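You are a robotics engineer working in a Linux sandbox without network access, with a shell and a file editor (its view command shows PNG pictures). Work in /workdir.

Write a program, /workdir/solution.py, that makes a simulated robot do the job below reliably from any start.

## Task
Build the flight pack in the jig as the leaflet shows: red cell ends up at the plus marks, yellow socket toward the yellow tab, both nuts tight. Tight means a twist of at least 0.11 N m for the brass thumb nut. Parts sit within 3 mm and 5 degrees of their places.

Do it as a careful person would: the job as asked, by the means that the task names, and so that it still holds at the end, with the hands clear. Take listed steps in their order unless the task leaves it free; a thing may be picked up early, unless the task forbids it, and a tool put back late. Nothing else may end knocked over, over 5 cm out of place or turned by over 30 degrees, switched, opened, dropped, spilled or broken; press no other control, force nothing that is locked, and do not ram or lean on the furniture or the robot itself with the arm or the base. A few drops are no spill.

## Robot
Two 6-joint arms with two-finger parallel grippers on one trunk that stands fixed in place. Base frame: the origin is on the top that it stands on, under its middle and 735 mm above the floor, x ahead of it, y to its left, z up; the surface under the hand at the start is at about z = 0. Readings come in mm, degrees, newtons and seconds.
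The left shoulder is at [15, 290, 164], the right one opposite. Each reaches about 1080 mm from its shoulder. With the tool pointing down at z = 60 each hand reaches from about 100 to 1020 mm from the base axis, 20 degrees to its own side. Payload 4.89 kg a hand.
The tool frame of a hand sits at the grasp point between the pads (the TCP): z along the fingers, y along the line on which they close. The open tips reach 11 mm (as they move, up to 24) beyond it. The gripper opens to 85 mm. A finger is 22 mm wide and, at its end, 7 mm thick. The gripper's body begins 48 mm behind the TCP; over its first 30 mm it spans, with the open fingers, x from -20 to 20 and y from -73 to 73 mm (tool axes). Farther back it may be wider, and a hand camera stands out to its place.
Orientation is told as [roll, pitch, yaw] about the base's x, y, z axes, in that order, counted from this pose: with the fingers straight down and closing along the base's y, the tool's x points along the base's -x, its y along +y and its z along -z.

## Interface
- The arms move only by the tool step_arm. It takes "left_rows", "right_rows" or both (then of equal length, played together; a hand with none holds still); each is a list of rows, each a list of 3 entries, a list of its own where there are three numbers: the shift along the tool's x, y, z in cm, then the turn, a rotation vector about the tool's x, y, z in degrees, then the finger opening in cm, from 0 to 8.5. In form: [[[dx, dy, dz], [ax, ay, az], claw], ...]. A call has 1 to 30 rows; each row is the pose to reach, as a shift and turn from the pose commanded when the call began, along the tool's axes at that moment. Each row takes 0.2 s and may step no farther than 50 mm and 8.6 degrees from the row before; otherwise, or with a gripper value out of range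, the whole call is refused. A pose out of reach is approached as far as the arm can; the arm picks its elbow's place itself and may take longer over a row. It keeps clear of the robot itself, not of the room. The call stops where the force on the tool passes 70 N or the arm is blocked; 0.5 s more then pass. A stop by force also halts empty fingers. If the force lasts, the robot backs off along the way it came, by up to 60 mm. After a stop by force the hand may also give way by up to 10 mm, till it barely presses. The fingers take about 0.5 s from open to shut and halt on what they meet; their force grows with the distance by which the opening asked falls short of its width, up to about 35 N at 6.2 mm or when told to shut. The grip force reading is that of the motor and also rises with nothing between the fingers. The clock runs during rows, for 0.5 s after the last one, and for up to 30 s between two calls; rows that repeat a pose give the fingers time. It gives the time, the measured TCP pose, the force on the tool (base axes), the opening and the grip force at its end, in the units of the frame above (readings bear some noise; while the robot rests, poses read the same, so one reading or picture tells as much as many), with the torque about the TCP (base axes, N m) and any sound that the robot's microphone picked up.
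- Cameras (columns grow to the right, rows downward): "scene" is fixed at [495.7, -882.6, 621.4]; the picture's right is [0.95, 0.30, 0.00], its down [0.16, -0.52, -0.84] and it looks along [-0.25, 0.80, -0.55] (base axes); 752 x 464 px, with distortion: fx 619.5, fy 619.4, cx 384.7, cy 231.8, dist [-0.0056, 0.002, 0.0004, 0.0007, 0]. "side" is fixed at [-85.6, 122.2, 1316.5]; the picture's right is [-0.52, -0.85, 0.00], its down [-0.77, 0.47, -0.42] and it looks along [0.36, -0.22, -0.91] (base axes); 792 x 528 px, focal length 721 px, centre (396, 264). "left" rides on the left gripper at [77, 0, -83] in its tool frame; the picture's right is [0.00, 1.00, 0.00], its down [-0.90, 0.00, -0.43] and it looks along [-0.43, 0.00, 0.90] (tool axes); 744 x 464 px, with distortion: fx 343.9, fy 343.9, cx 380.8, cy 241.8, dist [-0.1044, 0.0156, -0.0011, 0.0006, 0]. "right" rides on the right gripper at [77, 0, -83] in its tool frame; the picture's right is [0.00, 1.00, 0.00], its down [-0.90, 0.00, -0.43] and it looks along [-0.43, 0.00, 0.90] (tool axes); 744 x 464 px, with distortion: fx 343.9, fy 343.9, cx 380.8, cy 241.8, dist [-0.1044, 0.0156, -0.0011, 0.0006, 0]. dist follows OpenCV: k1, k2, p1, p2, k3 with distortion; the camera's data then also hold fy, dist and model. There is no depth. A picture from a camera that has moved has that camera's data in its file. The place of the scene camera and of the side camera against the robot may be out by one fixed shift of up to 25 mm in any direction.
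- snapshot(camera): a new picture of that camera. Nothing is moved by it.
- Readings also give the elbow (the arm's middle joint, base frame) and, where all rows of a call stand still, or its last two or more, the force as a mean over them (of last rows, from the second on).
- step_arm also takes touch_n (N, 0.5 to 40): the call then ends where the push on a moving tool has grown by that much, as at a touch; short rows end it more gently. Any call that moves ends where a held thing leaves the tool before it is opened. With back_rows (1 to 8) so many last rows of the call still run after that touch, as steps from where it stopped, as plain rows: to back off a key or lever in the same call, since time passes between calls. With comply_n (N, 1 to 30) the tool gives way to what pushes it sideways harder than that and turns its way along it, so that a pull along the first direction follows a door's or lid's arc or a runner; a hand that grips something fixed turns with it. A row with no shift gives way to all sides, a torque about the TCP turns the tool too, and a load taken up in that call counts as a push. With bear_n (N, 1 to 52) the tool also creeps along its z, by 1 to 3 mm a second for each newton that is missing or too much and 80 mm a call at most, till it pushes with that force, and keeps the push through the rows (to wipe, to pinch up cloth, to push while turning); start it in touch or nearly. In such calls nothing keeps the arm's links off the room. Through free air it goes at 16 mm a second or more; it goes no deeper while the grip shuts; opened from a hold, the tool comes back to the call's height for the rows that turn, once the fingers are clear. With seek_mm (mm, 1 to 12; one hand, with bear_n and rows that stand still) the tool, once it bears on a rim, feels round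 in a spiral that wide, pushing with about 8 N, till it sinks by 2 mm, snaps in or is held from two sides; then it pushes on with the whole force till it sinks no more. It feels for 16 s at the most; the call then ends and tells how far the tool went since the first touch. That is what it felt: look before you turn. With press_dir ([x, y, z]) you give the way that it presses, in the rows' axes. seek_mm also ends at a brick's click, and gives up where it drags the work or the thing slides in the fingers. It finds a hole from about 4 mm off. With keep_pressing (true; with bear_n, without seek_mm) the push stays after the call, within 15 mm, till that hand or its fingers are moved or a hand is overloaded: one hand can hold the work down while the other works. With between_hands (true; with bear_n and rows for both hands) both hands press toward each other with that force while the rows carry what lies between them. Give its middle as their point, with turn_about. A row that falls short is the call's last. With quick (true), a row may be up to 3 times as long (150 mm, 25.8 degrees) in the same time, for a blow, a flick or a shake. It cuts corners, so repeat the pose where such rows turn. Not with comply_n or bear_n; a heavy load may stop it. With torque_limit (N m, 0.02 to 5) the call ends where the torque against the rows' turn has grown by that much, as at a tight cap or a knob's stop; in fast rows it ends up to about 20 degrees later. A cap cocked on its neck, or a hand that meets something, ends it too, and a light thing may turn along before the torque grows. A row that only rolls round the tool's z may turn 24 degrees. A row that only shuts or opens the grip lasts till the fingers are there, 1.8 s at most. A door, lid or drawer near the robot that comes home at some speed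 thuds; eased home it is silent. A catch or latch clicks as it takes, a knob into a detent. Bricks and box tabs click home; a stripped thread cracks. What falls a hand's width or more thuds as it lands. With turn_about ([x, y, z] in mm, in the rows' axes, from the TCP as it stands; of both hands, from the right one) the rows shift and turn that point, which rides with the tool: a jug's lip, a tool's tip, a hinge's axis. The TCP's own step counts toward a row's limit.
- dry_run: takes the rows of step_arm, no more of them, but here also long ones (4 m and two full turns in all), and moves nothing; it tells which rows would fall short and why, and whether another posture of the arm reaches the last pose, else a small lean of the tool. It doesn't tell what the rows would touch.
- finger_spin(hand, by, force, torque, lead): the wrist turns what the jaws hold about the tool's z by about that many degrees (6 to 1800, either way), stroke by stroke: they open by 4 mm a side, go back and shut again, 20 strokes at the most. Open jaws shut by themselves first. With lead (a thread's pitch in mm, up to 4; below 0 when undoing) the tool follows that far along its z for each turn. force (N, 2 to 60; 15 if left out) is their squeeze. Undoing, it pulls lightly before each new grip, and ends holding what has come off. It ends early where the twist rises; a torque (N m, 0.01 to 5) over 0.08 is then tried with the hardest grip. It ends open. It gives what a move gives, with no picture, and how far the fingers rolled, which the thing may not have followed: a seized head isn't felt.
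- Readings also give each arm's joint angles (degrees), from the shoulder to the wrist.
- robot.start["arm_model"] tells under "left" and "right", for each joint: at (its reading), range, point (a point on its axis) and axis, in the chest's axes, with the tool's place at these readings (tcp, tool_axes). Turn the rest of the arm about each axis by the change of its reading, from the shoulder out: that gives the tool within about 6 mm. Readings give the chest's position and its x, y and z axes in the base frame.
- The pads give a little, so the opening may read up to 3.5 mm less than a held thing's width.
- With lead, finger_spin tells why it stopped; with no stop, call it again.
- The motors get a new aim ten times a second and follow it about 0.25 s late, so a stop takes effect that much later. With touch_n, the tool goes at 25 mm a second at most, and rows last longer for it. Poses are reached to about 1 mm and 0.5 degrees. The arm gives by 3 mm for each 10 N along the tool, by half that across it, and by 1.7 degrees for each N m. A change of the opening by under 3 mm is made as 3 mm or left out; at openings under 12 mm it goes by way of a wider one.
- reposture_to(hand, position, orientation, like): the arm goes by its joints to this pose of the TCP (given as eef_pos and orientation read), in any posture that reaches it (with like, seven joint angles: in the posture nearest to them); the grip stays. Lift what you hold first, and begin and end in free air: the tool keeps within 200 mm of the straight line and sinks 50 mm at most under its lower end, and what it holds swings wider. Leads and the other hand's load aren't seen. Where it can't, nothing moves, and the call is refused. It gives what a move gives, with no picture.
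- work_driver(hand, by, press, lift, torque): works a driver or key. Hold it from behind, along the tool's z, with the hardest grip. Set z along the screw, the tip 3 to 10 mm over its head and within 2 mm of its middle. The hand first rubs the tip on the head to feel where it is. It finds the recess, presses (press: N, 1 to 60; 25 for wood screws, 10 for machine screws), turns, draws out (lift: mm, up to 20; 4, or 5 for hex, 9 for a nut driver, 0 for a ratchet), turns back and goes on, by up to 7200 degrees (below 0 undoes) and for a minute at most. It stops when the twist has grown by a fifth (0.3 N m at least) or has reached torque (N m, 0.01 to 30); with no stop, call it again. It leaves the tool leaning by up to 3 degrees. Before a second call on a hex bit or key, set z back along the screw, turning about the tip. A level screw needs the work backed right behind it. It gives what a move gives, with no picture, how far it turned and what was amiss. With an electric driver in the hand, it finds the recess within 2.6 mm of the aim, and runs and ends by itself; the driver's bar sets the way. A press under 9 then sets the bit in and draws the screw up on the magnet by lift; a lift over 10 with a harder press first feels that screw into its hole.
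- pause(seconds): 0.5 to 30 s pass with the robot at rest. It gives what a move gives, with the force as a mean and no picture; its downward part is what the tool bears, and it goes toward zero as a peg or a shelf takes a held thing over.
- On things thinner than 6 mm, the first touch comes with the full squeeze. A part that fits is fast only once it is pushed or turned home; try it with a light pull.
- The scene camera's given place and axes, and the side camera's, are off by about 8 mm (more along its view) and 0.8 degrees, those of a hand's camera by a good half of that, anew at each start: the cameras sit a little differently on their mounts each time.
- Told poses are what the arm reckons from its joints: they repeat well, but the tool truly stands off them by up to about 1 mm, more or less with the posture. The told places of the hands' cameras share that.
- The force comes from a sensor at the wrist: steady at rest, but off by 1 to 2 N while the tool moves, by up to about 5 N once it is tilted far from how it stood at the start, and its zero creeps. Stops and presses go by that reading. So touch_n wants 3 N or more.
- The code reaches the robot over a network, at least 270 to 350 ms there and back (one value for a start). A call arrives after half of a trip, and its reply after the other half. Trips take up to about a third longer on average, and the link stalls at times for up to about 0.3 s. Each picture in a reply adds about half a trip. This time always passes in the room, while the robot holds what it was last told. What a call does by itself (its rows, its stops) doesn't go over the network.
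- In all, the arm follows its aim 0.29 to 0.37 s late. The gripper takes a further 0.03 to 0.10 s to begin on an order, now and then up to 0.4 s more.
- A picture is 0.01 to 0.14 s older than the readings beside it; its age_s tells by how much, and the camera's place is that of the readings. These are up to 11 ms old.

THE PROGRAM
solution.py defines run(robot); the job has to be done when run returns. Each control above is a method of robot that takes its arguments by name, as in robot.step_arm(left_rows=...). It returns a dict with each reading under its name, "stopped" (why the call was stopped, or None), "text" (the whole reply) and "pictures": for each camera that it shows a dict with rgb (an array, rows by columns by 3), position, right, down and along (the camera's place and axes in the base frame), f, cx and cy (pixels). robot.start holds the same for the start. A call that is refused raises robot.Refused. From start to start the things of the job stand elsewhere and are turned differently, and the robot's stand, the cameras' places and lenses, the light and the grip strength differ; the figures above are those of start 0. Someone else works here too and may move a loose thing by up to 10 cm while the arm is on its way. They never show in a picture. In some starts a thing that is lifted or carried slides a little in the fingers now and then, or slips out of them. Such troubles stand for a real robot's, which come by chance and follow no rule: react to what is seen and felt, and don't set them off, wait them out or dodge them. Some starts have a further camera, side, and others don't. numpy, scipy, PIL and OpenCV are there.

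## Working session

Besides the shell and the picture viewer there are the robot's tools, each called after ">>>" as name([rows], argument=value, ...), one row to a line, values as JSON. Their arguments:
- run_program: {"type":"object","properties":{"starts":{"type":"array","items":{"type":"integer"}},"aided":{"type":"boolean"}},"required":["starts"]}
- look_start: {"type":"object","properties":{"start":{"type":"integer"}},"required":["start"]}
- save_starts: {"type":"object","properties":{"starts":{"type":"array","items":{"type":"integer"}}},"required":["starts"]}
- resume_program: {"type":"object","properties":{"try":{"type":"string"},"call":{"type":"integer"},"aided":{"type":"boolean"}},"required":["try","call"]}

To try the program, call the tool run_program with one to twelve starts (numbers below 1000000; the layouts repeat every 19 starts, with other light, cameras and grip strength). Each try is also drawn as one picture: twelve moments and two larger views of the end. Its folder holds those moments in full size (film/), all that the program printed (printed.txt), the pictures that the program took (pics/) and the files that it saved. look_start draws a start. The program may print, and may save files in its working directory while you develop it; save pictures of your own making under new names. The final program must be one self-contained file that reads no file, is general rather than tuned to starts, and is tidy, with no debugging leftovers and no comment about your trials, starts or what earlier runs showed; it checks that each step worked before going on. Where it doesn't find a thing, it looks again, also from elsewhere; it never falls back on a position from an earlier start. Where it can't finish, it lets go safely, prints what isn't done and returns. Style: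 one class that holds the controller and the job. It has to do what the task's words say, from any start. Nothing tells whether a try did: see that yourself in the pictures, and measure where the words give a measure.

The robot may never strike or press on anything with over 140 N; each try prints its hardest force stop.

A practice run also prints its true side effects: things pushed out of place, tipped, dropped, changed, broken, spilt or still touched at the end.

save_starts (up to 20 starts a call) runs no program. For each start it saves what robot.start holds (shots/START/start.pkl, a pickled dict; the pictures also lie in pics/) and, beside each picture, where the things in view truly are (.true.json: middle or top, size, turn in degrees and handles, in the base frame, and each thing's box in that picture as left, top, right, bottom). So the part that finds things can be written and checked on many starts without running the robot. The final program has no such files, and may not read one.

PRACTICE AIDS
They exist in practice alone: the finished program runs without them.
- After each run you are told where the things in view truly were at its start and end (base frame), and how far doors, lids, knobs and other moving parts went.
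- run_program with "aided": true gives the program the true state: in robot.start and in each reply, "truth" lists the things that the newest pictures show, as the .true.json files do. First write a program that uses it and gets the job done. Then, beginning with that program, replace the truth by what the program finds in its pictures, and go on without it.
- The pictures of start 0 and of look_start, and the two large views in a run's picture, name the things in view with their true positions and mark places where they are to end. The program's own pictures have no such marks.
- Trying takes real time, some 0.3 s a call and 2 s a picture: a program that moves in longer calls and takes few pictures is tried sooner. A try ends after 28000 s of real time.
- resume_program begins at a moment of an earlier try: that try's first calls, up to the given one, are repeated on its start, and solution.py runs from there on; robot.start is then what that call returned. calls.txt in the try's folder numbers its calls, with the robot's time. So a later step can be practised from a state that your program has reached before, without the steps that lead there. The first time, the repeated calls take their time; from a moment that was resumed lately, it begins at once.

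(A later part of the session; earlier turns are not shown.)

```bash
cd /workdir && cat src/a.py && cat src/b.py
```

```text
"""Build the flight pack in its jig, with two arms and their hand cameras.

Lengths are in mm and angles in degrees. Poses are 4 x 4 matrices in the base frame. A part's own
frame has its origin under its middle, z up, and x toward its yellow mark, tab, socket or window.
"""
from functools import lru_cache
from itertools import product
from types import SimpleNamespace

import cv2
import numpy as np
from numpy.linalg import inv, norm
from scipy.optimize import least_squares
from scipy.spatial import ConvexHull
from scipy.spatial.transform import Rotation


# ---------------------------------------------------------------------------------------- geometry

def frame(x=0.0, y=0.0, z=0.0, roll=0.0, pitch=0.0, yaw=0.0):
    pose = np.eye(4)
    pose[:3, :3] = Rotation.from_euler("xyz", [roll, pitch, yaw], degrees=True).as_matrix()
    pose[:3, 3] = x, y, z
    return pose


def carry(pose, points):
    """Points of the pose's own frame, told in the frame in which the pose is given."""
    return np.asarray(points, float) @ pose[:3, :3].T + pose[:3, 3]


def nudge(pose, step, axes=np.eye(3)):
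    """The pose shifted by step[:3] and turned about its origin by step[3:], both along axes."""
    moved = pose.copy()
    moved[:3, 3] += axes @ step[:3]
    moved[:3, :3] = Rotation.from_rotvec(axes @ step[3:], degrees=True).as_matrix() @ pose[:3, :3]
    return moved


def rotation_vector(matrix):
    return Rotation.from_matrix(matrix[:3, :3]).as_rotvec(degrees=True)


def difference(start, end):
    """The step with which nudge takes start to end."""
    return np.r_[end[:3, 3] - start[:3, 3], rotation_vector(end[:3, :3] @ start[:3, :3].T)]


def yaw_of(pose):
    return np.degrees(np.arctan2(pose[1, 0], pose[0, 0]))


def tilt_of(pose):
    return np.degrees(np.arccos(np.clip(pose[2, 2], -1, 1)))


def at_height(pose, z):
    return frame(z=z - pose[2, 3]) @ pose


def circle(diameter, x=0.0, y=0.0, corners=24):
    angle = np.linspace(0, 2 * np.pi, corners, endpoint=False)
    return np.c_[np.cos(angle), np.sin(angle)] * diameter / 2 * (1 + 3.3 / corners ** 2) + (x, y)


def oblong(length, width, radius=0.0, x=0.0, y=0.0):
    angle = np.radians([a + b for a in (0, 90, 180, 270) for b in (0, 30, 60, 90)])
    corners = np.repeat([(1, 1), (-1, 1), (-1, -1), (1, -1)], 4, axis=0)
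    inner = corners * (length / 2 - radius, width / 2 - radius)
    return inner + radius * np.c_[np.cos(angle), np.sin(angle)] + (x, y)


def level(outline, z):
    return np.c_[outline, np.full(len(outline), z)]


def mark(outline, z):
    """A flat outline on a part: it shows in pictures and hides nothing."""
    return SimpleNamespace(corners=level(outline, z), planes=None)


def solid(corners):
    """A convex piece of a part: its outline shows in pictures and it hides what is behind it."""
    corners = np.array(corners, float)
    planes = np.unique(ConvexHull(corners).equations.round(5), axis=0)
    return SimpleNamespace(corners=corners, planes=planes)


def prism(outline, bottom, top):
    return solid(np.r_[level(outline, bottom), level(outline, top)])


def turned(*profile, at=(0, 0)):
    """A round solid, by its diameter at several heights."""
    return solid(np.concatenate([level(circle(diameter, *at), z) for diameter, z in profile]))


def hides(piece, eye, points):
    """Which of the points the solid piece hides from the eye; all in the piece's frame."""
    near = piece.planes[:, :3] @ eye + piece.planes[:, 3] + 0.15
    far = points @ piece.planes[:, :3].T + piece.planes[:, 3] + 0.15
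    crossing = near / np.where(near == far, 1e-9, near - far)
    enters = np.where((near > 0) & (far <= 0), crossing, 0).max(axis=1)
    leaves = np.where((near <= 0) & (far > 0), crossing, 1).min(axis=1)
    return (enters < leaves) & ~((near > 0) & (far > 0)).any(axis=1)


# --------------------------------------------------------------------------------------- the parts

PLUS_POCKETS = [(-23.2, -11.6), (0.0, 11.6), (23.2, -11.6)]
MINUS_POCKETS = [(-23.2, 11.6), (0.0, -11.6), (23.2, 11.6)]
STUDS = [(-43.6, 0.0), (43.6, 0.0)]
RINGS = list(product((-52.0, 0.0, 52.0), (-30.0, 30.0)))
JIG_TOP, STAND_TOP = 12.0, 5.0
POCKET_FLOOR, BLOCK_TOP, FLANGE_TOP, STUD_TOP = 5.0, 28.0, 11.0, 98.0
CELL_LENGTH, COVER_HEIGHT = 70.0, 75.0
FENCE = [(0, JIG_TOP), (7.9, JIG_TOP), (7.9, JIG_TOP + 10), (2, JIG_TOP + 10), (0, JIG_TOP + 8)]

SHAPES = {
    "jig": [
        prism(oblong(189, 109, 5), JIG_TOP - 1, JIG_TOP),
        mark(oblong(12, 16, x=74.2), JIG_TOP),
        *[mark(circle(9, x, y, 12), JIG_TOP + 0.5) for x in (-82.05, 82.05) for y in (-43.05, 43.05)],
        *[solid([(x, side * (28.13 + out), z) for x in (-58.55, 58.55) for out, z in FENCE])
          for side in (-1, 1)],
        *[solid([(side * (55.66 + out), y, z) for y in ends for out, z in FENCE])
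          for side, ends in ((-1, (-28, 28)), (1, (-28, -8.6)), (1, (8.6, 28)))]],
    "carrier": [
        prism(oblong(110, 55, 3), 0, FLANGE_TOP),
        prism(oblong(104, 49, 2), FLANGE_TOP, BLOCK_TOP),
        prism(oblong(10, 12, 1, x=61), 0, 10),
        *[mark(circle(22, *place), BLOCK_TOP) for place in PLUS_POCKETS + MINUS_POCKETS],
        *[turned((5, BLOCK_TOP), (5, STUD_TOP - 1.6), (2.5, STUD_TOP), at=place) for place in STUDS]],
    "plus": [turned((19.5, 0), (20.7, 0.6), (20.7, 59.8)), turned((21.3, 59.8), (21.3, 68.2), (19.5, 69)),
             mark(circle(8.3, corners=12), 69.7)],
    "minus": [turned((19.5, 1), (21.3, 1.8), (21.3, 10.2)), turned((20.7, 10.2), (20.7, 69.4), (19.5, 70)),
              mark(circle(19.4), 70)],
    "board": [
        prism(oblong(100.5, 46, 3), 0, 2),
        prism(oblong(25.7, 13.4, 1.5, x=14), 2, 15),
        *[mark(circle(3.4, x, corners=12), 15) for x in (9, 19)],
        *[mark(circle(6.15, *place, 12), 2) for place in STUDS]],
    "cover": [
        prism(oblong(110, 55, 3), 0, COVER_HEIGHT),
        mark(oblong(110, 55, 3), COVER_HEIGHT),
        mark(oblong(28.8, 16.8, x=14), COVER_HEIGHT),
        *[mark(circle(6.5, *place, 12), COVER_HEIGHT) for place in STUDS]],
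    "nut": [prism(circle(17), 0, 18), mark(circle(17), 18), mark(circle(5.4, corners=12), 18)],
    "stand": [
        prism(oblong(150, 100, 5), 0, STAND_TOP),
        *[prism(circle(28.5, *place), STAND_TOP, 23) for place in RINGS]],
    "leaflet": [solid([(x, y, z) for y in (-210, 210)
                       for x, z in ((0, 0), (173, 259), (193, 259), (193, 0))])],
    "trunk": [prism(circle(90), 0, 100), prism(oblong(198, 70, x=-21), 85, 115)],
}


@lru_cache(maxsize=None)
def skin(kind):
    """Points all over the solid pieces of a part, a few mm apart."""
    spacing = 10.0 if kind == "leaflet" else 3.0
    points = []
    for piece in SHAPES[kind]:
        if piece.planes is None:
            continue
        for a, b, c in piece.corners[ConvexHull(piece.corners).simplices]:
            count = int(max(norm(a - b), norm(b - c), norm(c - a)) / spacing) + 2
            u, v = np.tril_indices(count)
            points.append(a + (np.outer(u, b - a) + np.outer(v, c - b)) / (count - 1))
    points = np.concatenate(points)
    return points[np.unique((points / spacing).round(), axis=0, return_index=True)[1]]


# --------------------------------------------------------------------------------------- the robot

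SIDE = {"left": 1, "right": -1}
DOWN = frame(pitch=180)                             # the tool with its fingers straight down
CAMERA_MOUNT = frame(77, 0, -82.8, roll=-25.48, yaw=90)
WRIST_BACK, WRIST_ASIDE = 242.0, 127.0              # wrist: behind the TCP, beside the arm's plane
TWIST_LIMIT = 168.0


def finger_reach(opening):
    """How far the finger tips stand beyond the TCP."""
    return np.interp(opening, (0, 14, 21, 35, 49, 55, 70, 85),
                     (23.7, 24.1, 23.9, 22.9, 20.8, 20.0, 16.2, 10.7))


def gripper_boxes(opening):
    """The hand as boxes in the tool frame, each as its x, y and z range; the fingers come first."""
    gap, tip = opening / 2, finger_reach(opening)
    finger = [((-11, 11), (gap, gap + 7.5), (tip - 7, tip)),
              ((-11, 11), (gap, gap + 13.5), (tip - 38, tip - 7)),
              ((-14, 14), (gap + 2, min(gap + 33, 74)), (tip - 70, tip - 38)),
              ((-20, 20), (gap + 2, 74), (-80, -48))]
    mirrored = [(xs, (-ys[1], -ys[0]), zs) for xs, ys, zs in finger]
    body = [((-20, 20), (-45, 45), (-80, -48)), ((-57, 40), (-74, 74), (-125, -80)),
            ((60, 100), (-16, 16), (-118, -80)), ((-60, 60), (-60, 60), (-300, -125))]
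    return np.array(finger + mirrored + body, float)


def clearance(pose, boxes, points):
    """How near the boxes of a tool at this pose come to the points, up to 30 mm."""
    local = carry(inv(pose), points)
    low, high = boxes[:, :, 0], boxes[:, :, 1]
    local = local[((local > low.min(axis=0) - 30) & (local < high.max(axis=0) + 30)).all(axis=1), None]
    return norm(np.maximum(np.maximum(low - local, local - high), 0), axis=2).min(initial=30.0)


# ------------------------------------------------------------------------------------------ seeing

def project(view, points):
    """The pixels at which a view shows these points."""
    x, y, depth = carry(inv(view.camera), points).T
    x, y = x / np.maximum(depth, 1), y / np.maximum(depth, 1)
    k1, k2, p1, p2, k3 = view.lens["dist"]
    r2 = np.minimum(x * x + y * y, 2.5)
    gain = 1 + r2 * (k1 + r2 * (k2 + r2 * k3))
    u = x * gain + 2 * p1 * x * y + p2 * (r2 + 2 * x * x)
    v = y * gain + 2 * p2 * x * y + p1 * (r2 + 2 * y * y)
    return np.c_[view.lens["f"] * u + view.lens["cx"], view.lens["fy"] * v + view.lens["cy"]]


def sample(image, pixels):
    """The image's values at an array of pixels; zero outside of it."""
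    pixels = np.clip(pixels, -9, 9999).astype(np.float32)
    if pixels.ndim == 2:
        return cv2.remap(image, pixels[None], None, cv2.INTER_LINEAR)[0]
    return cv2.remap(image, pixels, None, cv2.INTER_LINEAR)


def set_mount(view, mount):
    """Put the view's camera on its hand and note which pixels the fingers leave free."""
    view.camera = view.tool @ mount
    view.free = np.zeros(view.image.shape[:2], np.float32)
    view.free[6:-24, 6:-6] = 1
    for ranges in gripper_boxes(view.opening)[:8]:
        pixels = project(view, carry(view.tool, list(product(*(ranges + (-1.2, 1.2))))))
        cv2.fillConvexPoly(view.free, cv2.convexHull(pixels.astype(np.int32)), 0)


def table_colour(views):
    """The colour that the bare table has in these views of one camera."""
    table = level(list(product(range(150, 500, 10), range(-350, 350, 10))), 0)
    colours = []
    for view in views:
        pixels = project(view, table)
        colours.append(sample(view.image, pixels)[sample(view.free, pixels) == 1])
    colours = np.concatenate(colours)
    brightness = np.median(colours.mean(axis=1))
    usable = (colours.max(axis=1) < 252) & (colours.mean(axis=1) > 0.7 * brightness)
    colours = colours[usable] if usable.sum() > 100 else colours
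    return brightness * np.median(colours / colours.mean(axis=1, keepdims=True), axis=0)


def ramp(values, none, full):
    return np.clip((values - none) / (full - none), 0, 1)


def colour_maps(image, table):
    """How much each pixel looks like each of the parts' colours, judged against the table's."""
    r, g, b = np.moveaxis(np.log((image + 6) / (table + 6)).astype(np.float32), 2, 0)
    warm, cool, light = r - g, b - g, np.maximum(np.maximum(r, g), b)
    maps = {
        "orange": ramp(warm, 0.15, 0.35) * ramp(cool, 0.0, -0.15),
        "red": ramp(warm, 0.25, 0.55) * ramp(cool + 0.25 * warm, -0.2, 0.0),
        "green": ramp(warm, -0.15, -0.35) * ramp(cool, 0.3, 0.15),
        "blue": ramp(cool - warm, 0.4, 0.7) * ramp(cool, 0.15, 0.3),
        "yellow": ramp(cool, -0.15, -0.45) * ramp(warm, 0.5, 0.35) * ramp(warm, -0.2, -0.05),
        "dark": ramp(light, -0.35, -0.75),
        "pale": ramp(cool, 0.04, 0.12) * ramp(light, -0.6, -0.4) * ramp(cool - warm, 0.6, 0.4)}
    maps["cell"] = np.maximum(maps["green"], maps["red"])
    return maps


def patch(length, width, x=0.0, y=0.0, hole=(0, 0)):
    """Points that fill an oblong, leaving out a smaller oblong in its middle."""
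    points = np.array(list(product(np.arange(-length / 2, length / 2 + 0.1, 1.0),
                                   np.arange(-width / 2, width / 2 + 0.1, 1.0))))
    return points[(2 * abs(points) >= hole).any(axis=1)] + (x, y)


def disc(diameter, hole=0.0):
    points = patch(diameter, diameter)
    return points[(2 * norm(points, axis=1) <= diameter) & (2 * norm(points, axis=1) >= hole)]


# What each thing looks like from above: (colour, height, weight, where in its own frame).
LOOKS = {
    "jig": [("blue", 21, 0.8, patch(124, 70, hole=(114, 60))), ("blue", 12, -1.0, patch(84, 30)),
            ("blue", 12, -0.5, patch(186, 106, hole=(156, 92))), ("yellow", 12, 0.3, patch(8, 12, 74))],
    "leaflet": [("orange", 53, 0.4, patch(16, 36, 35, 99)), ("orange", 37, 0.4, patch(12, 54, 25, -102)),
                ("orange", 121, 0.1, patch(12, 24, 81, 49)), ("pale", 12, 0.4, patch(8, 400, 8)),
                ("pale", 0, -0.4, patch(8, 400, -12))],
    "stand": [("blue", 5, 1.0, patch(144, 94)), ("blue", 5, -1.0, patch(176, 126, hole=(160, 110)))],
    "carrier": [("dark", 26, 0.8, patch(100, 46)), ("dark", 26, -0.8, patch(140, 86, hole=(120, 66))),
                ("yellow", 8, 0.3, patch(6, 8, 61))],
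    "cover": [("orange", 75, 0.5, patch(106, 52, hole=(64, 22))), ("orange", 3, 0.5, patch(106, 52, hole=(86, 32))),
              ("orange", 75, -0.5, patch(130, 76, hole=(114, 60))), ("orange", 3, -0.5, patch(130, 76, hole=(114, 60))),
              ("dark", 75, 0.3, patch(24, 14, 14)), ("dark", 75, -0.3, patch(24, 14, -14))],
    "board": [("green", 2, 0.8, patch(96, 42, hole=(64, 22))), ("yellow", 14, 0.4, patch(20, 10, 14)),
              ("green", 2, -0.8, patch(124, 70, hole=(108, 54)))],
    "upright": [("cell", 28, 0.35, disc(14)), ("cell", 44, 0.35, disc(14)), ("cell", 60, 0.4, disc(14)),
                ("cell", 52, -0.6, disc(44, 30))],
    "lying": [("green", 12, 0.7, patch(52, 14, -5)), ("red", 12, 0.4, patch(6, 14, 30)),
              ("cell", 12, -0.8, patch(96, 46, hole=(80, 30)))],
    "nut": [("yellow", 11, 1.1, disc(12)), ("yellow", 11, -1.0, disc(44, 28))],
}
GRID = 3.0


def plan_views(views, area):
    """A function that gives the mean of a colour over the views on the level plane at a height."""
    xs, ys = np.meshgrid(np.arange(*area[0], GRID), np.arange(*area[1], GRID))

    @lru_cache(maxsize=None)
    def plan(colour, z):
        total, count = 0.0, 0.0
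        for view in views:
            lens = view.lens
            to_camera = (inv(view.camera) @ frame(xs[0, 0], ys[0, 0], z))[:3, [0, 1, 3]] * (GRID, GRID, 1)
            matrix = np.array([(lens["f"], 0, lens["cx"]), (0, lens["fy"], lens["cy"]), (0, 0, 1)])
            pixels = cv2.initUndistortRectifyMap(matrix, np.array(lens["dist"], float), inv(to_camera),
                                                 np.eye(3), xs.shape[::-1], cv2.CV_32FC2)[0]
            free = sample(view.free, pixels)
            total, count = total + free * sample(view.colours[colour], pixels), count + free
        return total / np.maximum(count, min(2, len(views)))

    plan.places = np.stack([xs, ys], axis=2)
    return plan


def search(plan, look, yaws, allowed):
    """The places where a look fits best, as (score, pose on the table), the best one first."""
    scores = []
    for yaw in yaws:
        score = 0.0
        for colour, z, weight, points in LOOKS[look]:
            cells = (points @ frame(yaw=yaw)[:2, :2].T / GRID).round().astype(int)
            half = abs(cells).max()
            kernel = np.zeros((2 * half + 1, 2 * half + 1), np.float32)
            np.add.at(kernel, (cells[:, 1] + half, cells[:, 0] + half), weight / len(cells))
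            score = score + cv2.filter2D(plan(colour, z), -1, kernel, borderType=cv2.BORDER_CONSTANT)
        scores.append(score)
    best = np.max(scores, axis=0) * allowed
    peaks = np.argwhere((best == cv2.dilate(best, np.ones((9, 9)))) & (best > 0.35))
    turn = np.argmax(scores, axis=0)
    found = [(best[i, j], frame(*plan.places[i, j], yaw=yaws[turn[i, j]])) for i, j in peaks]
    return sorted(found, key=lambda entry: -entry[0])


def outline(view, kind, pose, others):
    """Points along the edges that the view shows of a part, in its frame, and their normals."""
    points, ahead = [], []
    for piece in SHAPES[kind]:
        pixels = project(view, carry(pose, piece.corners))
        ring = cv2.convexHull(pixels.astype(np.float32), returnPoints=False)[:, 0]
        lengths = np.minimum(norm(pixels[np.roll(ring, -1)] - pixels[ring], axis=1), 600)
        travelled = np.r_[0, np.cumsum(lengths)]
        stations = np.arange(1.0, travelled[-1] - 0.1, 2.5)
        corners = piece.corners[np.r_[ring, ring[0]]]
        for result, shift in ((points, 0.0), (ahead, 0.05)):
            result.append(np.stack([np.interp(stations + shift, travelled, c) for c in corners.T], 1))
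    points, ahead = np.concatenate(points), np.concatenate(ahead)
    placed = carry(pose, points)
    pixels = project(view, placed)
    along = project(view, carry(pose, ahead)) - pixels
    seen = sample(view.free, pixels) == 1
    for other_kind, other_pose in [(kind, pose)] + [(other.kind, other.pose) for other in others]:
        local = carry(inv(other_pose) @ pose, points)
        eye = carry(inv(other_pose), view.camera[:3, 3])
        for piece in SHAPES[other_kind]:
            if piece.planes is not None and seen.any():
                seen[seen] = ~hides(piece, eye, local[seen])
    normals = np.c_[along[:, 1], -along[:, 0]] / (norm(along, axis=1, keepdims=True) + 1e-12)
    return points[seen], normals[seen]


def edge_profiles(view, pixels, normals, reach):
    """How clear an edge there is, from 0 to 1, at half-pixel steps along each normal."""
    steps = np.arange(-reach - 1, reach + 1.1, 0.5)
    colours = sample(view.image, pixels[:, None] + normals[:, None] * steps[:, None])
    change = norm(colours[:, 4:] - colours[:, :-4], axis=2)
    return change / (change + 8 + 0.12 * colours[:, 2:-2].mean(axis=2))


def crests(profiles):
    """The profiles with all but their peaks set to zero."""
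    inner = profiles[:, 1:-1]
    return np.pad(inner * ((inner >= profiles[:, 2:]) & (inner > profiles[:, :-2])), ((0, 0), (1, 1)))


def nearest_edges(profiles):
    """For each profile the offset of its nearest clear edge, in pixels, and whether it has one."""
    offsets = (np.arange(profiles.shape[1]) - profiles.shape[1] // 2) / 2
    peaks = crests(profiles)
    index = (peaks * np.exp(-(offsets / offsets[-1]) ** 2)).argmax(axis=1).clip(1, len(offsets) - 2)
    rows = np.arange(len(index))
    before, top, after = (profiles[rows, index + shift] for shift in (-1, 0, 1))
    fine = np.clip((before - after) / (2 * (before - 2 * top + after) - 1e-9), -1, 1) / 2
    return offsets[index] + fine, peaks[rows, index] > 0.28


def edge_evidence(views, kind, pose, others, axes, reach):
    """Edge profiles across a part's outline in all views, and how a nudge moves the outline."""
    profiles, slopes = [np.zeros((0, 4 * reach + 1))], [np.zeros((0, 6))]
    for view in views:
        points, normals = outline(view, kind, pose, others)
        if len(points):
            points = carry(pose, points)
            pixels = project(view, points)
            slope = np.stack([((project(view, points + 0.1 * axis) - pixels) * normals).sum(axis=1)
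                              for axis in np.eye(3)], axis=1) / 0.1
            slopes.append(np.c_[slope @ axes, np.radians(np.cross(points - pose[:3, 3], slope)) @ axes])
            profiles.append(edge_profiles(view, pixels, normals, reach))
    return np.concatenate(profiles), np.concatenate(slopes)


def fit(views, kind, pose, span, others=(), axes=np.eye(3)):
    """Lay a part's outline on the edges in the views.

    span tells how far the pose may be out, as the six numbers of a nudge along axes. Gives the
    pose and the share of the outline that then lies on an edge.
    """
    span = np.asarray(span, float)
    profiles, slopes = edge_evidence(views, kind, pose, others, axes, 30)
    if len(slopes) < 20:
        return pose, 0.0
    random = np.random.default_rng(0)
    some = random.permutation(len(slopes))[:500]
    peaks, total = crests(profiles[some]).astype(np.float32), np.zeros(6)
    spread = np.sqrt(((slopes * span) ** 2).sum(axis=1).mean())
    for scale in (1.0, 0.3, 0.1):
        blur = np.clip(0.25 * scale * spread, 1.5, 6)
        soft = cv2.GaussianBlur(peaks, (0, 1), blur)
        trials = np.r_[[total], total + random.uniform(-1, 1, (2500, 6)) * span * scale]
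        index = (2 * trials @ slopes[some].T + 60.5).astype(int).clip(0, 120)
        total = trials[soft[np.arange(len(some)), index].sum(axis=1).argmax()]
    pose = nudge(pose, total, axes)
    prior = np.diag(1 / (span / 2 + 1e-4) ** 2)
    for reach in (4, 3, 2):
        profiles, slopes = edge_evidence(views, kind, pose, others, axes, reach)
        if len(slopes) < 20:
            return pose, 0.0
        offsets, found = nearest_edges(profiles)
        step = np.zeros(6)
        for _ in range(6):
            weights = found / (1 + ((offsets - slopes @ step) / (0.3 * reach)) ** 2) ** 2
            weighted = slopes.T * weights * min(1, 60 / len(slopes))
            step = np.linalg.solve(weighted @ slopes + prior, weighted @ offsets - prior @ total)
        pose, total = nudge(pose, step, axes), total + step
    return pose, np.mean(found & (abs(offsets - slopes @ step) < 0.9))
```

```bash
cd /workdir && cat src/c.py
```

```text
# ------------------------------------------------------------------------------------ the controller

ARM_SCATTER = np.diag(np.square((0.3, 0.3, 0.3, 0.15, 0.15, 0.15)))
TRAVEL_HEIGHT = 126.0       # the hand and its load pass over the table at least this high
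SURVEY = [(290, 130, 20, 0), (330, 260, 15, 18), (470, 270, 10, 20), (460, 80, 10, 0)]
CALIBRATION = [(-135, -20, 50, 220), (-65, 0, -20, 150), (0, -50, 0, 220), (65, 0, 20, 150),
               (135, -20, -50, 190)]
TABLE = ((45, 760), (-640, 640))


ALL_ROUND, CELLS = range(0, 360, 6), ("plus", "minus")
SEARCHES = [("leaflet", range(-42, 43, 3), ("leaflet",), 1), ("stand", range(0, 180, 6), ("stand",), 1),
            ("carrier", ALL_ROUND, ("carrier",), 1), ("cover", ALL_ROUND, ("cover",), 1),
            ("board", ALL_ROUND, ("board",), 1), ("upright", [0], CELLS, 6),
            ("lying", ALL_ROUND, CELLS, 6), ("nut", [0], ("nut",), 2)]

# How each part is held: its width there, how far along its x, and the height of the finger tips.
HOLDS = {"carrier": (49.0, 0.0, 13.5), "plus": (21.0, 0.0, 56.0), "minus": (21.0, 0.0, 60.0),
         "board": (13.4, 14.0, 5.0), "cover": (55.0, 0.0, 45.0), "nut": (17.0, 0.0, 7.5)}
ROUND = ("plus", "minus", "nut")

# The leaflet's steps: the part, its seat on the carrier, how far above the seat it first meets the
# pack, and how far above it the fingers have to let go because the next cells stand in their way.
STEPS = [
    ("carrier", (0, 0, 0), 10, 0),
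    *[("plus", (*PLUS_POCKETS[i], POCKET_FLOOR), BLOCK_TOP - POCKET_FLOOR, 0) for i in (1, 0, 2)],
    *[("minus", (*place, POCKET_FLOOR), BLOCK_TOP - POCKET_FLOOR, 11) for place in MINUS_POCKETS],
    ("board", (0, 0, POCKET_FLOOR + CELL_LENGTH), STUD_TOP - POCKET_FLOOR - CELL_LENGTH, 0),
    ("cover", (0, 0, FLANGE_TOP), STUD_TOP - FLANGE_TOP, 0),
    *[("nut", (*place, FLANGE_TOP + COVER_HEIGHT), STUD_TOP - FLANGE_TOP - COVER_HEIGHT, 0) for place in STUDS]]


def thing(kind, pose, fitted=False):
    return SimpleNamespace(kind=kind, pose=pose, fitted=fitted)


class PackBuilder:
    """Finds the parts, and fits them one by one in the leaflet's order."""

    def __init__(self, robot):
        self.robot = robot
        self.state = robot.start
        self.base = {hand: np.array(robot.start["arm_model"][hand]["point"][0][:2]) for hand in SIDE}
        self.aim = {hand: self.tool(hand) for hand in SIDE}
        self.doubt = {hand: ARM_SCATTER.copy() for hand in SIDE}
        self.miss = np.zeros(6)
        self.opening = {hand: 85.0 for hand in SIDE}
        self.mount = {hand: CAMERA_MOUNT for hand in SIDE}
        self.table = {}
        self.load = {hand: None for hand in SIDE}
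        self.things = [thing("trunk", frame(), True)]
        self.jig = None

    # ------------------------------------------------------------------------------------ moving

    def tool(self, hand):
        """Where the tool is measured to be."""
        return frame(*self.state[hand + "_eef_pos"], *self.state[hand + "_orientation"]) @ DOWN

    def posture(self, hand, pose):
        """A tool pose as the arm sees it: heading, wrist radius, height, two leans and twist."""
        x, y = pose[:2, 3] - WRIST_BACK * pose[:2, 2] - self.base[hand]
        radius = max(np.hypot(x, y), WRIST_ASIDE)
        heading = np.degrees(np.arctan2(y, x) + SIDE[hand] * np.arcsin(WRIST_ASIDE / radius))
        turned = Rotation.from_matrix((frame(yaw=-heading) @ pose @ DOWN)[:3, :3])
        return np.r_[heading, radius, pose[2, 3], turned.as_euler("YXZ", degrees=True)]

    def posed(self, hand, posture):
        """The tool pose that belongs to a posture."""
        heading, radius, z, pitch, roll, twist = posture
        pose = frame(yaw=heading) @ frame(roll=roll, pitch=pitch) @ frame(yaw=twist) @ DOWN
        bearing = np.radians(heading) - SIDE[hand] * np.arcsin(WRIST_ASIDE / radius)
        wrist = self.base[hand] + radius * np.array([np.cos(bearing), np.sin(bearing)])
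        pose[:3, 3] = *(wrist + WRIST_BACK * pose[:2, 2]), z
        return pose

    def arc(self, hand, start, goal, shares):
        """Poses on the way round the arm's base from start to goal."""
        first, last = self.posture(hand, start), self.posture(hand, goal)
        return [self.posed(hand, first + share * (last - first)) for share in shares]

    def rows(self, hand, poses):
        steps = [inv(self.aim[hand]) @ pose for pose in poses]
        return {hand + "_rows": [[(step[:3, 3] / 10).tolist(), rotation_vector(step).tolist(),
                                  float(self.opening[hand]) / 10] for step in steps]}

    def play(self, hand, poses, **options):
        """Run the poses as one call. Gives the reason why it stopped, if it did."""
        self.state = self.robot.step_arm(**self.rows(hand, poses), **options)
        if self.state["stopped"]:
            self.resume(hand)
        else:
            self.track(hand, poses[-1])
        return self.state["stopped"]

    def resume(self, hand):
        """Take the measured pose for the commanded one, after the robot has changed that itself."""
        self.aim[hand], self.doubt[hand] = self.tool(hand), ARM_SCATTER.copy()

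    def track(self, hand, aim):
        """Keep up with the commanded pose, from which rows count, by a Kalman filter."""
        way = (aim - self.aim[hand])[:3, 3]
        lever = np.eye(6)
        lever[:3, 3:] = np.radians(np.cross(np.eye(3), way)).T
        doubt = lever @ self.doubt[hand] @ lever.T + ARM_SCATTER * 0.01
        gain = doubt @ inv(doubt + ARM_SCATTER) * (norm(way) > 2)
        self.miss = difference(aim, self.tool(hand))
        self.aim[hand], self.doubt[hand] = nudge(aim, gain @ self.miss), doubt - gain @ doubt

    def glide(self, hand, way):
        """Follow a way through free air; way gives the poses for shares from 0 to 1."""
        poses = way(np.linspace(0, 1, 21))
        steps = np.array([difference(a, b) for a, b in zip(poses, poses[1:])])
        stride = 32.0 if self.load[hand] else 45.0
        count = 30 * max(norm(steps[:, :3], axis=1).max() / stride, norm(steps[:, 3:], axis=1).max() / 8)
        legs = int(count / 28) + 1
        eased = np.linspace(0, 1, int(count / legs) + 2)[1:]
        eased = np.r_[eased ** 2 * (3 - 2 * eased), 1]
        for leg in range(legs):
            if self.play(hand, way((leg + eased) / legs)):
                raise RuntimeError(f"the {hand} hand was stopped: {self.state['stopped']}")
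        if norm(self.miss[:3]) > 6 or norm(self.miss[3:]) > 2:
            self.resume(hand)
            raise RuntimeError(f"the {hand} hand did not get to its place")

    def shift(self, hand, goal):
        """Go straight to a pose through free air."""
        start = self.aim[hand]
        self.glide(hand, lambda shares: [nudge(start, share * difference(start, goal)) for share in shares])

    def feel(self, hand, goal, force=5.0):
        """Go straight toward a pose till something is touched. Gives how far short that ends."""
        start, doubt = self.aim[hand], self.doubt[hand]
        way = difference(start, goal)
        count = int(np.clip(norm(way[:3]) / 3, 2, 29))
        stopped = self.play(hand, [nudge(start, way * (i + 1) / count) for i in range(count)], touch_n=force)
        short = (goal - self.tool(hand))[:3, 3] @ way[:3] / norm(way[:3])
        if stopped:
            self.aim[hand] = nudge(start, way * (1 - short / norm(way[:3])))
            self.doubt[hand] = doubt + ARM_SCATTER * 0.2
        self.note('feel', hand, float(short), stopped and stopped[:70], self.state[hand + '_ft_force'], self.state[hand + '_ft_torque'], difference(self.aim[hand], self.tool(hand)))
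        return short

    def set_fingers(self, hand, opening):
        self.opening[hand] = opening
        self.play(hand, [self.aim[hand]] * 3)

    def in_reach(self, hand, goal):
        """Whether the arm can go round to above the goal and down to it."""
        boxes = self.boxes(hand)
        way = self.arc(hand, self.lifted(self.aim[hand], boxes), self.lifted(goal, boxes), np.linspace(0, 1, 9))
        return "fall short" not in self.robot.dry_run(**self.rows(hand, way + [goal]))["text"]

    def boxes(self, hand):
        """The hand and what it holds, as boxes in the tool frame."""
        boxes = gripper_boxes(self.opening[hand])
        if self.load[hand]:
            points = carry(self.load[hand].grip, skin(self.load[hand].kind))
            boxes = np.r_[boxes, [np.c_[points.min(axis=0), points.max(axis=0)]]]
        return boxes

    def lifted(self, pose, boxes):
        """The pose, raised if need be till the boxes pass over all that stands on the table."""
        lowest = pose[2, 3] + (boxes * pose[2, :3, None]).min(axis=2).sum(axis=1).min()
        return frame(z=max(0.0, TRAVEL_HEIGHT - lowest)) @ pose

    def travel(self, hand, goal):
        """Rise, go round to above the goal, clear of the leaflet, and come down to it."""
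        boxes = self.boxes(hand)
        leaflet = self.points([other for other in self.things if other.kind == "leaflet"])
        start, end = self.lifted(self.aim[hand], boxes), self.lifted(goal, boxes)
        for height in range(150, 400, 40):
            between = self.arc(hand, start, end, np.linspace(0.1, 0.9, 9))
            if all(clearance(pose, boxes, leaflet) > 15 for pose in between):
                break
            start, end = (at_height(pose, max(pose[2, 3], height)) for pose in (start, end))
        if start[2, 3] > self.aim[hand][2, 3] + 2:
            self.shift(hand, start)
        self.glide(hand, lambda shares: self.arc(hand, start, end, shares))
        if end[2, 3] > goal[2, 3] + 2:
            self.shift(hand, goal)

    def points(self, things):
        return np.concatenate([np.zeros((0, 3))] + [carry(one.pose, skin(one.kind)) for one in things])

    def shoulder_is_clear(self, hand, heading):
        """Whether the shoulder, which swings low, passes the carrier's studs up to this heading."""
        for part in self.things:
            if part.kind == "carrier":
                studs = carry(part.pose, level(STUDS, 0))[:, :2] - self.base[hand]
                x, y = (studs @ frame(yaw=heading)[:2, :2]).T
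                if ((np.hypot(x, y) < 250) & (x < 85) & (SIDE[hand] * y < 0)).any():
                    return False
        return True

    def park(self, hand):
        """Fold the arm up high and, once it is known what stands beside it, out to its side."""
        heading = self.posture(hand, self.aim[hand])[0]
        if any(part.kind == "carrier" for part in self.things):
            headings = SIDE[hand] * np.arange(20, -25, -5)
            heading = next((one for one in headings if self.shoulder_is_clear(hand, one)), heading)
        goal = self.posed(hand, (heading, 330, 560, 0, 0, 0))
        if norm(difference(self.aim[hand], goal)) > 10:
            self.travel(hand, goal)

    def take_over(self, hand):
        """Get the other arm out of this one's way."""
        self.park("left" if hand == "right" else "right")

    # ----------------------------------------------------------------------------------- looking

    def view(self, hand):
        picture = self.robot.snapshot(camera=hand)["pictures"][hand]
        view = SimpleNamespace(
            hand=hand, tool=self.tool(hand), opening=self.state[hand + "_opening"],
            lens={key: picture[key] for key in ("f", "fy", "cx", "cy", "dist")},
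            image=cv2.GaussianBlur(picture["rgb"].astype(np.float32), (0, 0), 0.6))
        set_mount(view, self.mount[hand])
        return view

    def paint(self, views):
        for view in views:
            view.colours = colour_maps(view.image, self.table[view.hand])
        return views

    def sweep(self, hand, offset=0):
        """Views from high up over this hand's half of the table."""
        self.take_over(hand)
        side, views = SIDE[hand], []
        for x, y, back, outward in SURVEY:
            self.travel(hand, frame(x + offset, side * (y - abs(offset)), 330, side * outward, back) @ DOWN)
            views.append(self.view(hand))
        self.table.setdefault(hand, table_colour(views))
        return self.paint(views)

    def find_jig(self, views):
        for _, pose in search(plan_views(views, TABLE), "jig", range(0, 360, 5), 1)[:3]:
            pose, share = max((fit([view], "jig", pose, (15, 15, 22, 0, 0, 5)) for view in views),
                              key=lambda result: result[1])
            if share > 0.7:
                return thing("jig", at_height(pose, 0), True)
        return None

    def calibrate(self, hand, views):
        """Work out how the camera sits on the hand, from these views and more all round the jig."""
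        views, sightings = list(views), []
        for twist, x, y, z in CALIBRATION:
            above = frame(*self.jig.pose[:2, 3], z) @ DOWN
            self.travel(hand, self.posed(hand, np.r_[self.posture(hand, above)[:5], twist]) @ frame(x, y))
            views.append(self.view(hand))
        for view in views:
            pose, share = fit([view], "jig", self.jig.pose, (20, 20, 22, 0, 0, 3))
            pose, share = fit([view], "jig", pose, (3, 3, 3, 2, 2, 1))
            slopes = edge_evidence([view], "jig", pose, (), np.eye(3), 2)[1]
            if share > 0.6 and len(slopes) > 150:
                arm = np.array((1, 1, 1, 0.1, 0.1, 0.1)) * (0.3 + 0.004 * norm((view.tool - pose)[:2, 3]))
                doubt = inv(slopes.T @ slopes) + np.diag(arm ** 2)
                sightings.append((view.tool, inv(view.camera) @ pose, np.linalg.cholesky(inv(doubt)).T))
        if len(sightings) < 5:
            raise RuntimeError(f"the {hand} camera does not see the jig well")

        def misfit(guess):
            mount, jig = CAMERA_MOUNT @ frame(*guess[:6]), frame(*guess[6:8], yaw=guess[8])
            return np.concatenate([guess[:6] / (10, 10, 10, 1, 1, 1)] + [
                weights @ difference(jig, tool @ mount @ seen) for tool, seen, weights in sightings])

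        start = np.r_[np.zeros(6), self.jig.pose[:2, 3], yaw_of(self.jig.pose)]
        best = least_squares(misfit, start, loss="soft_l1", f_scale=2.0).x
        self.mount[hand] = CAMERA_MOUNT @ frame(*best[:6])
        self.jig.pose = frame(*best[6:8], yaw=best[8])
        self.note('cal', hand, best, len(sightings), misfit(best).std())
        for view in views:
            set_mount(view, self.mount[hand])
        return self.paint(views)
```

```bash
cd /workdir && cat src/d.py src/e.py
```

```text
    def vacant(self, places, things):
        """Which of the places on the table none of these things stands on."""
        free = np.ones(places.shape[:-1], bool)
        for one in things:
            corners = carry(one.pose, np.concatenate([piece.corners for piece in SHAPES[one.kind]]))
            edges = ConvexHull(corners[:, :2]).equations
            free &= (places @ edges[:, :2].T + edges[:, 2]).max(axis=-1) > 4
        return free

    def floor_at(self, pose):
        """The height of what a part at this place stands on."""
        for kind, top in (("stand", STAND_TOP), ("jig", JIG_TOP)):
            if not self.vacant(pose[None, :2, 3], [one for one in self.things if one.kind == kind])[0]:
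                return top
        return 0.0

    def redness(self, views, pose, z):
        """How red the views show the end of a cell, at this height in the cell's frame."""
        points = carry(pose, level(circle(15), z))
        pixels = [project(view, points) for view in views]
        free = np.array([sample(view.free, at) for view, at in zip(views, pixels)])
        red = np.array([sample(view.colours["red"], at) for view, at in zip(views, pixels)])
        return (free * red).sum() / max(free.sum(), 1)

    def identify(self, views, look, pose):
        """The thing that a look found at this place, if its outline shows there too."""
        kind, others = look, self.things
        if look == "leaflet":
            return thing(kind, fit(views, kind, pose, (8, 15, 0, 0, 0, 5), others)[0])
        if look == "upright":
            pose = at_height(pose, self.floor_at(pose))
            kind = "plus" if self.redness(views, pose, 69) > 0.3 else "minus"
        elif look == "lying":
            kind, pose = "plus", pose @ frame(-CELL_LENGTH / 2, 0, 10.5, pitch=90)
        turn = 0 if look in ("upright", "nut") else 6
        pose, share = fit(views, kind, pose, (8, 8, 0, 0, 0, turn), others)
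        self.note('identify', look, kind, pose[:3, 3], yaw_of(pose), share)
        return thing(kind, pose) if share > 0.45 else None

    def discover(self, views):
        """Find all that is not yet part of the pack."""
        self.things = [one for one in self.things if one.fitted]
        plan = plan_views(views, TABLE)
        for look, yaws, kinds, total in SEARCHES:
            under = ("stand",) if look == "upright" else ()
            free = self.vacant(plan.places, [one for one in self.things if one.kind not in under])
            for score, pose in search(plan, look, yaws, free)[:total + 3]:
                self.note('score', look, float(score))
                taken = [one for one in self.things if one.kind not in under]
                if sum(one.kind in kinds for one in self.things) < total \
                        and self.vacant(pose[None, :2, 3], taken)[0]:
                    self.things += filter(None, [self.identify(views, look, pose)])

    def survey(self):
        """Find the jig, calibrate both cameras on it and find the parts."""
        for hand in SIDE:
            self.shift(hand, at_height(self.aim[hand], max(self.aim[hand][2, 3], 350)))
        views = []
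        for hand in SIDE:
            seen = self.sweep(hand)
            self.jig = self.jig or self.find_jig(seen)
            views += self.calibrate(hand, seen)
        self.things.insert(0, self.jig)
        self.discover(views)

    def others(self, part):
        return [one for one in self.things if one is not part and one is not self.load["left"] and one is not self.load["right"]]

    # ---------------------------------------------------------------------------------- planning

    def grip_for(self, kind, yaw, lean):
        """The tool's pose in the part's frame when it holds the part."""
        width, x, tips = HOLDS[kind]
        pad = 6.0
        return frame(x, 0, tips + pad, yaw=yaw) @ frame(pitch=lean) @ frame(z=finger_reach(width) - pad) @ DOWN

    def suits(self, hand, pose):
        """Whether the arm can stand like this, by its wrist's limit and its distance from its base."""
        heading, radius, _, _, _, twist = self.posture(hand, pose)
        return abs(twist) < TWIST_LIMIT and 200 < radius < 950 and self.shoulder_is_clear(hand, heading)

    def room(self, pose, opening, points):
        boxes = gripper_boxes(opening)
        lowest = pose[2, 3] + (boxes * pose[2, :3, None]).min(axis=2).sum(axis=1).min()
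        return min(clearance(pose, boxes, points), lowest + 3)

    def points_near(self, place, things):
        points = self.points(things)
        return points[norm(points[:, :2] - place[:2, 3], axis=1) < 260]

    def ways_to_seat(self, kind, seat):
        """For each hand and lean, the room there is at the seat for each way to hold the part."""
        points = self.points_near(seat, [one for one in self.things if one.fitted or one.kind == "leaflet"])
        ways = {}
        for lean, yaw in product((0, 12, -12, 24, -24), range(0, 360, 10 if kind in ROUND else 180)):
            pose = seat @ self.grip_for(kind, yaw, lean)
            room = self.room(pose, HOLDS[kind][0] + 5, points)
            for hand in SIDE:
                if room > 1 and self.suits(hand, pose) and (kind != "nut" or lean == 0):
                    cost = 30 / min(room, 6) + abs(self.posture(hand, pose)[5]) / 60
                    ways.setdefault((hand, lean), {})[yaw] = cost
        return ways

    def plan(self, parts, seat):
        """Choose among the parts, the hands and the ways to hold; the roomiest and plainest first."""
        kind = parts[0].kind
        ways, plans = self.ways_to_seat(kind, seat), []
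        for part in parts:
            points = self.points_near(part.pose, self.others(part))
            for lean, yaw in product((0, 12, -12, 24, -24), range(0, 360, 15 if kind in ROUND else 180)):
                grip = self.grip_for(kind, yaw, lean)
                hands = [hand for hand in SIDE if (hand, lean) in ways and self.suits(hand, part.pose @ grip)
                         and (kind in ROUND or yaw in ways[hand, lean])]
                for spare in (16, 8) if hands else ():
                    opening = HOLDS[kind][0] + spare
                    room = min(self.room(part.pose @ grip, opening, points), spare / 2)
                    for hand in hands if room > 1.5 else ():
                        seated = ways[hand, lean]
                        seat_yaw = min(seated, key=seated.get) if kind in ROUND else yaw
                        _, radius, _, _, _, twist = self.posture(hand, part.pose @ grip)
                        cost = (seated[seat_yaw] + 40 / room + abs(lean) / 2 + abs(twist) / 60
                                + radius / 100 + max(0, 250 - radius) / 4)
                        plans.append(SimpleNamespace(cost=cost, hand=hand, part=part, grip=grip, lean=lean,
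                                                     opening=opening, turn=frame(yaw=seat_yaw - yaw)))
        tried = []
        for plan in sorted(plans, key=lambda plan: plan.cost):
            choice = (plan.hand, id(plan.part), plan.lean)
            if tried.count(choice) < 2:
                tried.append(choice)
                self.take_over(plan.hand)
                if self.in_reach(plan.hand, plan.part.pose @ plan.grip):
                    self.note('plan', kind, plan.hand, plan.part.pose[:3, 3], 'lean', plan.lean, 'open', plan.opening, 'cost', float(plan.cost), len(tried))
                    return plan
        raise RuntimeError(f"no hand has room to take the {kind}")

    # ------------------------------------------------------------------------------------ picking

    def sight(self, hand, part, span):
        """Look at a part where it stands and correct its pose."""
        view = self.view(hand)
        turn = 0 if part.kind in ROUND and tilt_of(part.pose) < 45 else span / 2
        pose, share = fit([view], part.kind, part.pose, (span, span, 0, 0, 0, turn), self.others(part))
        self.show('sight', view, part.kind, pose, share, difference(part.pose, pose))
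        if share < 0.5:
            raise RuntimeError(f"the {part.kind} is not where it was seen")
        part.pose = pose

    def pick(self, plan):
        hand, part, width = plan.hand, plan.part, HOLDS[plan.part.kind][0]
        self.opening[hand] = plan.opening
        self.travel(hand, self.lifted(part.pose @ plan.grip, self.boxes(hand)))
        self.sight(hand, part, 8)
        if self.feel(hand, frame(z=30) @ part.pose @ plan.grip) > 2:
            raise RuntimeError(f"something is in the way to the {part.kind}")
        self.sight(hand, part, 3)
        if self.feel(hand, part.pose @ plan.grip) > 2:
            raise RuntimeError(f"something is in the way to the {part.kind}")
        self.sight(hand, part, 2)
        part.grip = inv(self.tool(hand)) @ part.pose
        self.note('grip', difference(inv(plan.grip), part.grip))
        self.set_fingers(hand, width - 8)
        self.load[hand] = part
        self.note('closed', self.state[hand + '_opening'], self.state[hand + '_finger_force'], self.state[hand + '_ft_force'])
        self.check_hold(hand)
        part.grip[1, 3] = inv(plan.grip)[1, 3]
        self.shift(hand, frame(z=12) @ self.aim[hand])

    def check_hold(self, hand):
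        kind = self.load[hand].kind
        if not -4.5 < self.state[hand + "_opening"] - HOLDS[kind][0] < 2:
            raise RuntimeError(f"the {kind} is not between the fingers")

    # ------------------------------------------------------------------------------------ fitting

    def seat(self, place):
        """The pose of a place on the carrier, or where that is to be."""
        for one in self.things:
            if one.fitted and one.kind == "carrier":
                return one.pose @ frame(*place)
        return self.jig.pose @ frame(z=JIG_TOP) @ frame(*place)

    def see_pack(self, view, load):
        """Correct where the jig and the carrier are, as this view shows them."""
        for part in self.things:
            if part.fitted and part.kind in ("jig", "carrier"):
                start, span = (part.pose, 2.0) if part is self.jig else (self.jig.pose @ frame(z=JIG_TOP), 0.7)
                pose, share = fit([view], part.kind, start, (span, span, 0, 0, 0, 0.5), self.others(part) + load)
                self.show('pack', view, part.kind, pose, share, difference(start, pose))
                part.pose = pose if share > 0.5 else start

    def see_load(self, view, slide):
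        """Correct where the held part is in the fingers; it may have slid by so much."""
        self.check_hold(view.hand)
        part = self.load[view.hand]
        span = (slide / 2, 0.7, slide, 0.5, 1 if part.kind in ROUND else slide / 2, 0.5)
        pose, share = fit([view], part.kind, view.tool @ part.grip, span, self.others(part), view.tool[:3, :3])
        self.show('held', view, part.kind, pose, share, difference(part.grip, inv(view.tool) @ pose))
        if share < 0.4:
            raise RuntimeError(f"the {part.kind} does not show in the fingers")
        part.pose, part.grip = pose, inv(view.tool) @ pose

    def insert(self, plan, place, entry, early):
        hand, part = plan.hand, plan.part

        def goal(z, x=0.0, y=0.0):
            return frame(z=z) @ self.seat(place) @ plan.turn @ inv(part.grip) @ frame(x, y)

        self.travel(hand, self.lifted(goal(entry + 15), self.boxes(hand)))
        for x, y in ((0, 0), (0, 0), (1.3, 0), (-1.3, 0), (0, 1.3), (0, -1.3)):
            view = self.view(hand)
            self.see_load(view, 10)
            self.see_pack(view, [part])
            self.feel(hand, goal(entry + 12, x, y))
            self.feel(hand, goal(early - 3, x, y), 12)
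            self.note('off', difference(self.seat(place) @ plan.turn, self.tool(hand) @ part.grip))
            self.see_load(self.view(hand), 6)
            above = (part.pose - self.seat(place))[2, 3]
            if above < max(early, 0) + 2.5 or part.kind == 'nut':
                return
            self.shift(hand, self.lifted(self.aim[hand], self.boxes(hand)))
        raise RuntimeError(f"the {part.kind} does not go in")

    def let_go(self, hand, spare):
        part, self.load[hand] = self.load[hand], None
        self.set_fingers(hand, HOLDS[part.kind][0] + spare)
        self.shift(hand, self.lifted(frame(z=45) @ self.aim[hand], self.boxes(hand)))

    def assemble(self, kind, place, entry, early):
        parts = [one for one in self.things if one.kind == kind and not one.fitted and tilt_of(one.pose) < 45]
        plan = self.plan(parts, frame(z=early) @ self.seat(place))
        self.pick(plan)
        self.insert(plan, place, entry, early)
        if kind == 'nut':
            self.tighten(plan.hand)
        self.let_go(plan.hand, 5 if kind in CELLS else 10)
        view = self.view(plan.hand)
        pose, share = fit([view], kind, self.seat(place), (2, 2, 5, 1, 1, 1), self.others(plan.part))
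        self.show('check', view, kind, pose, share, difference(self.seat(place), pose))
        plan.part.pose, plan.part.fitted = self.seat(place), True
```

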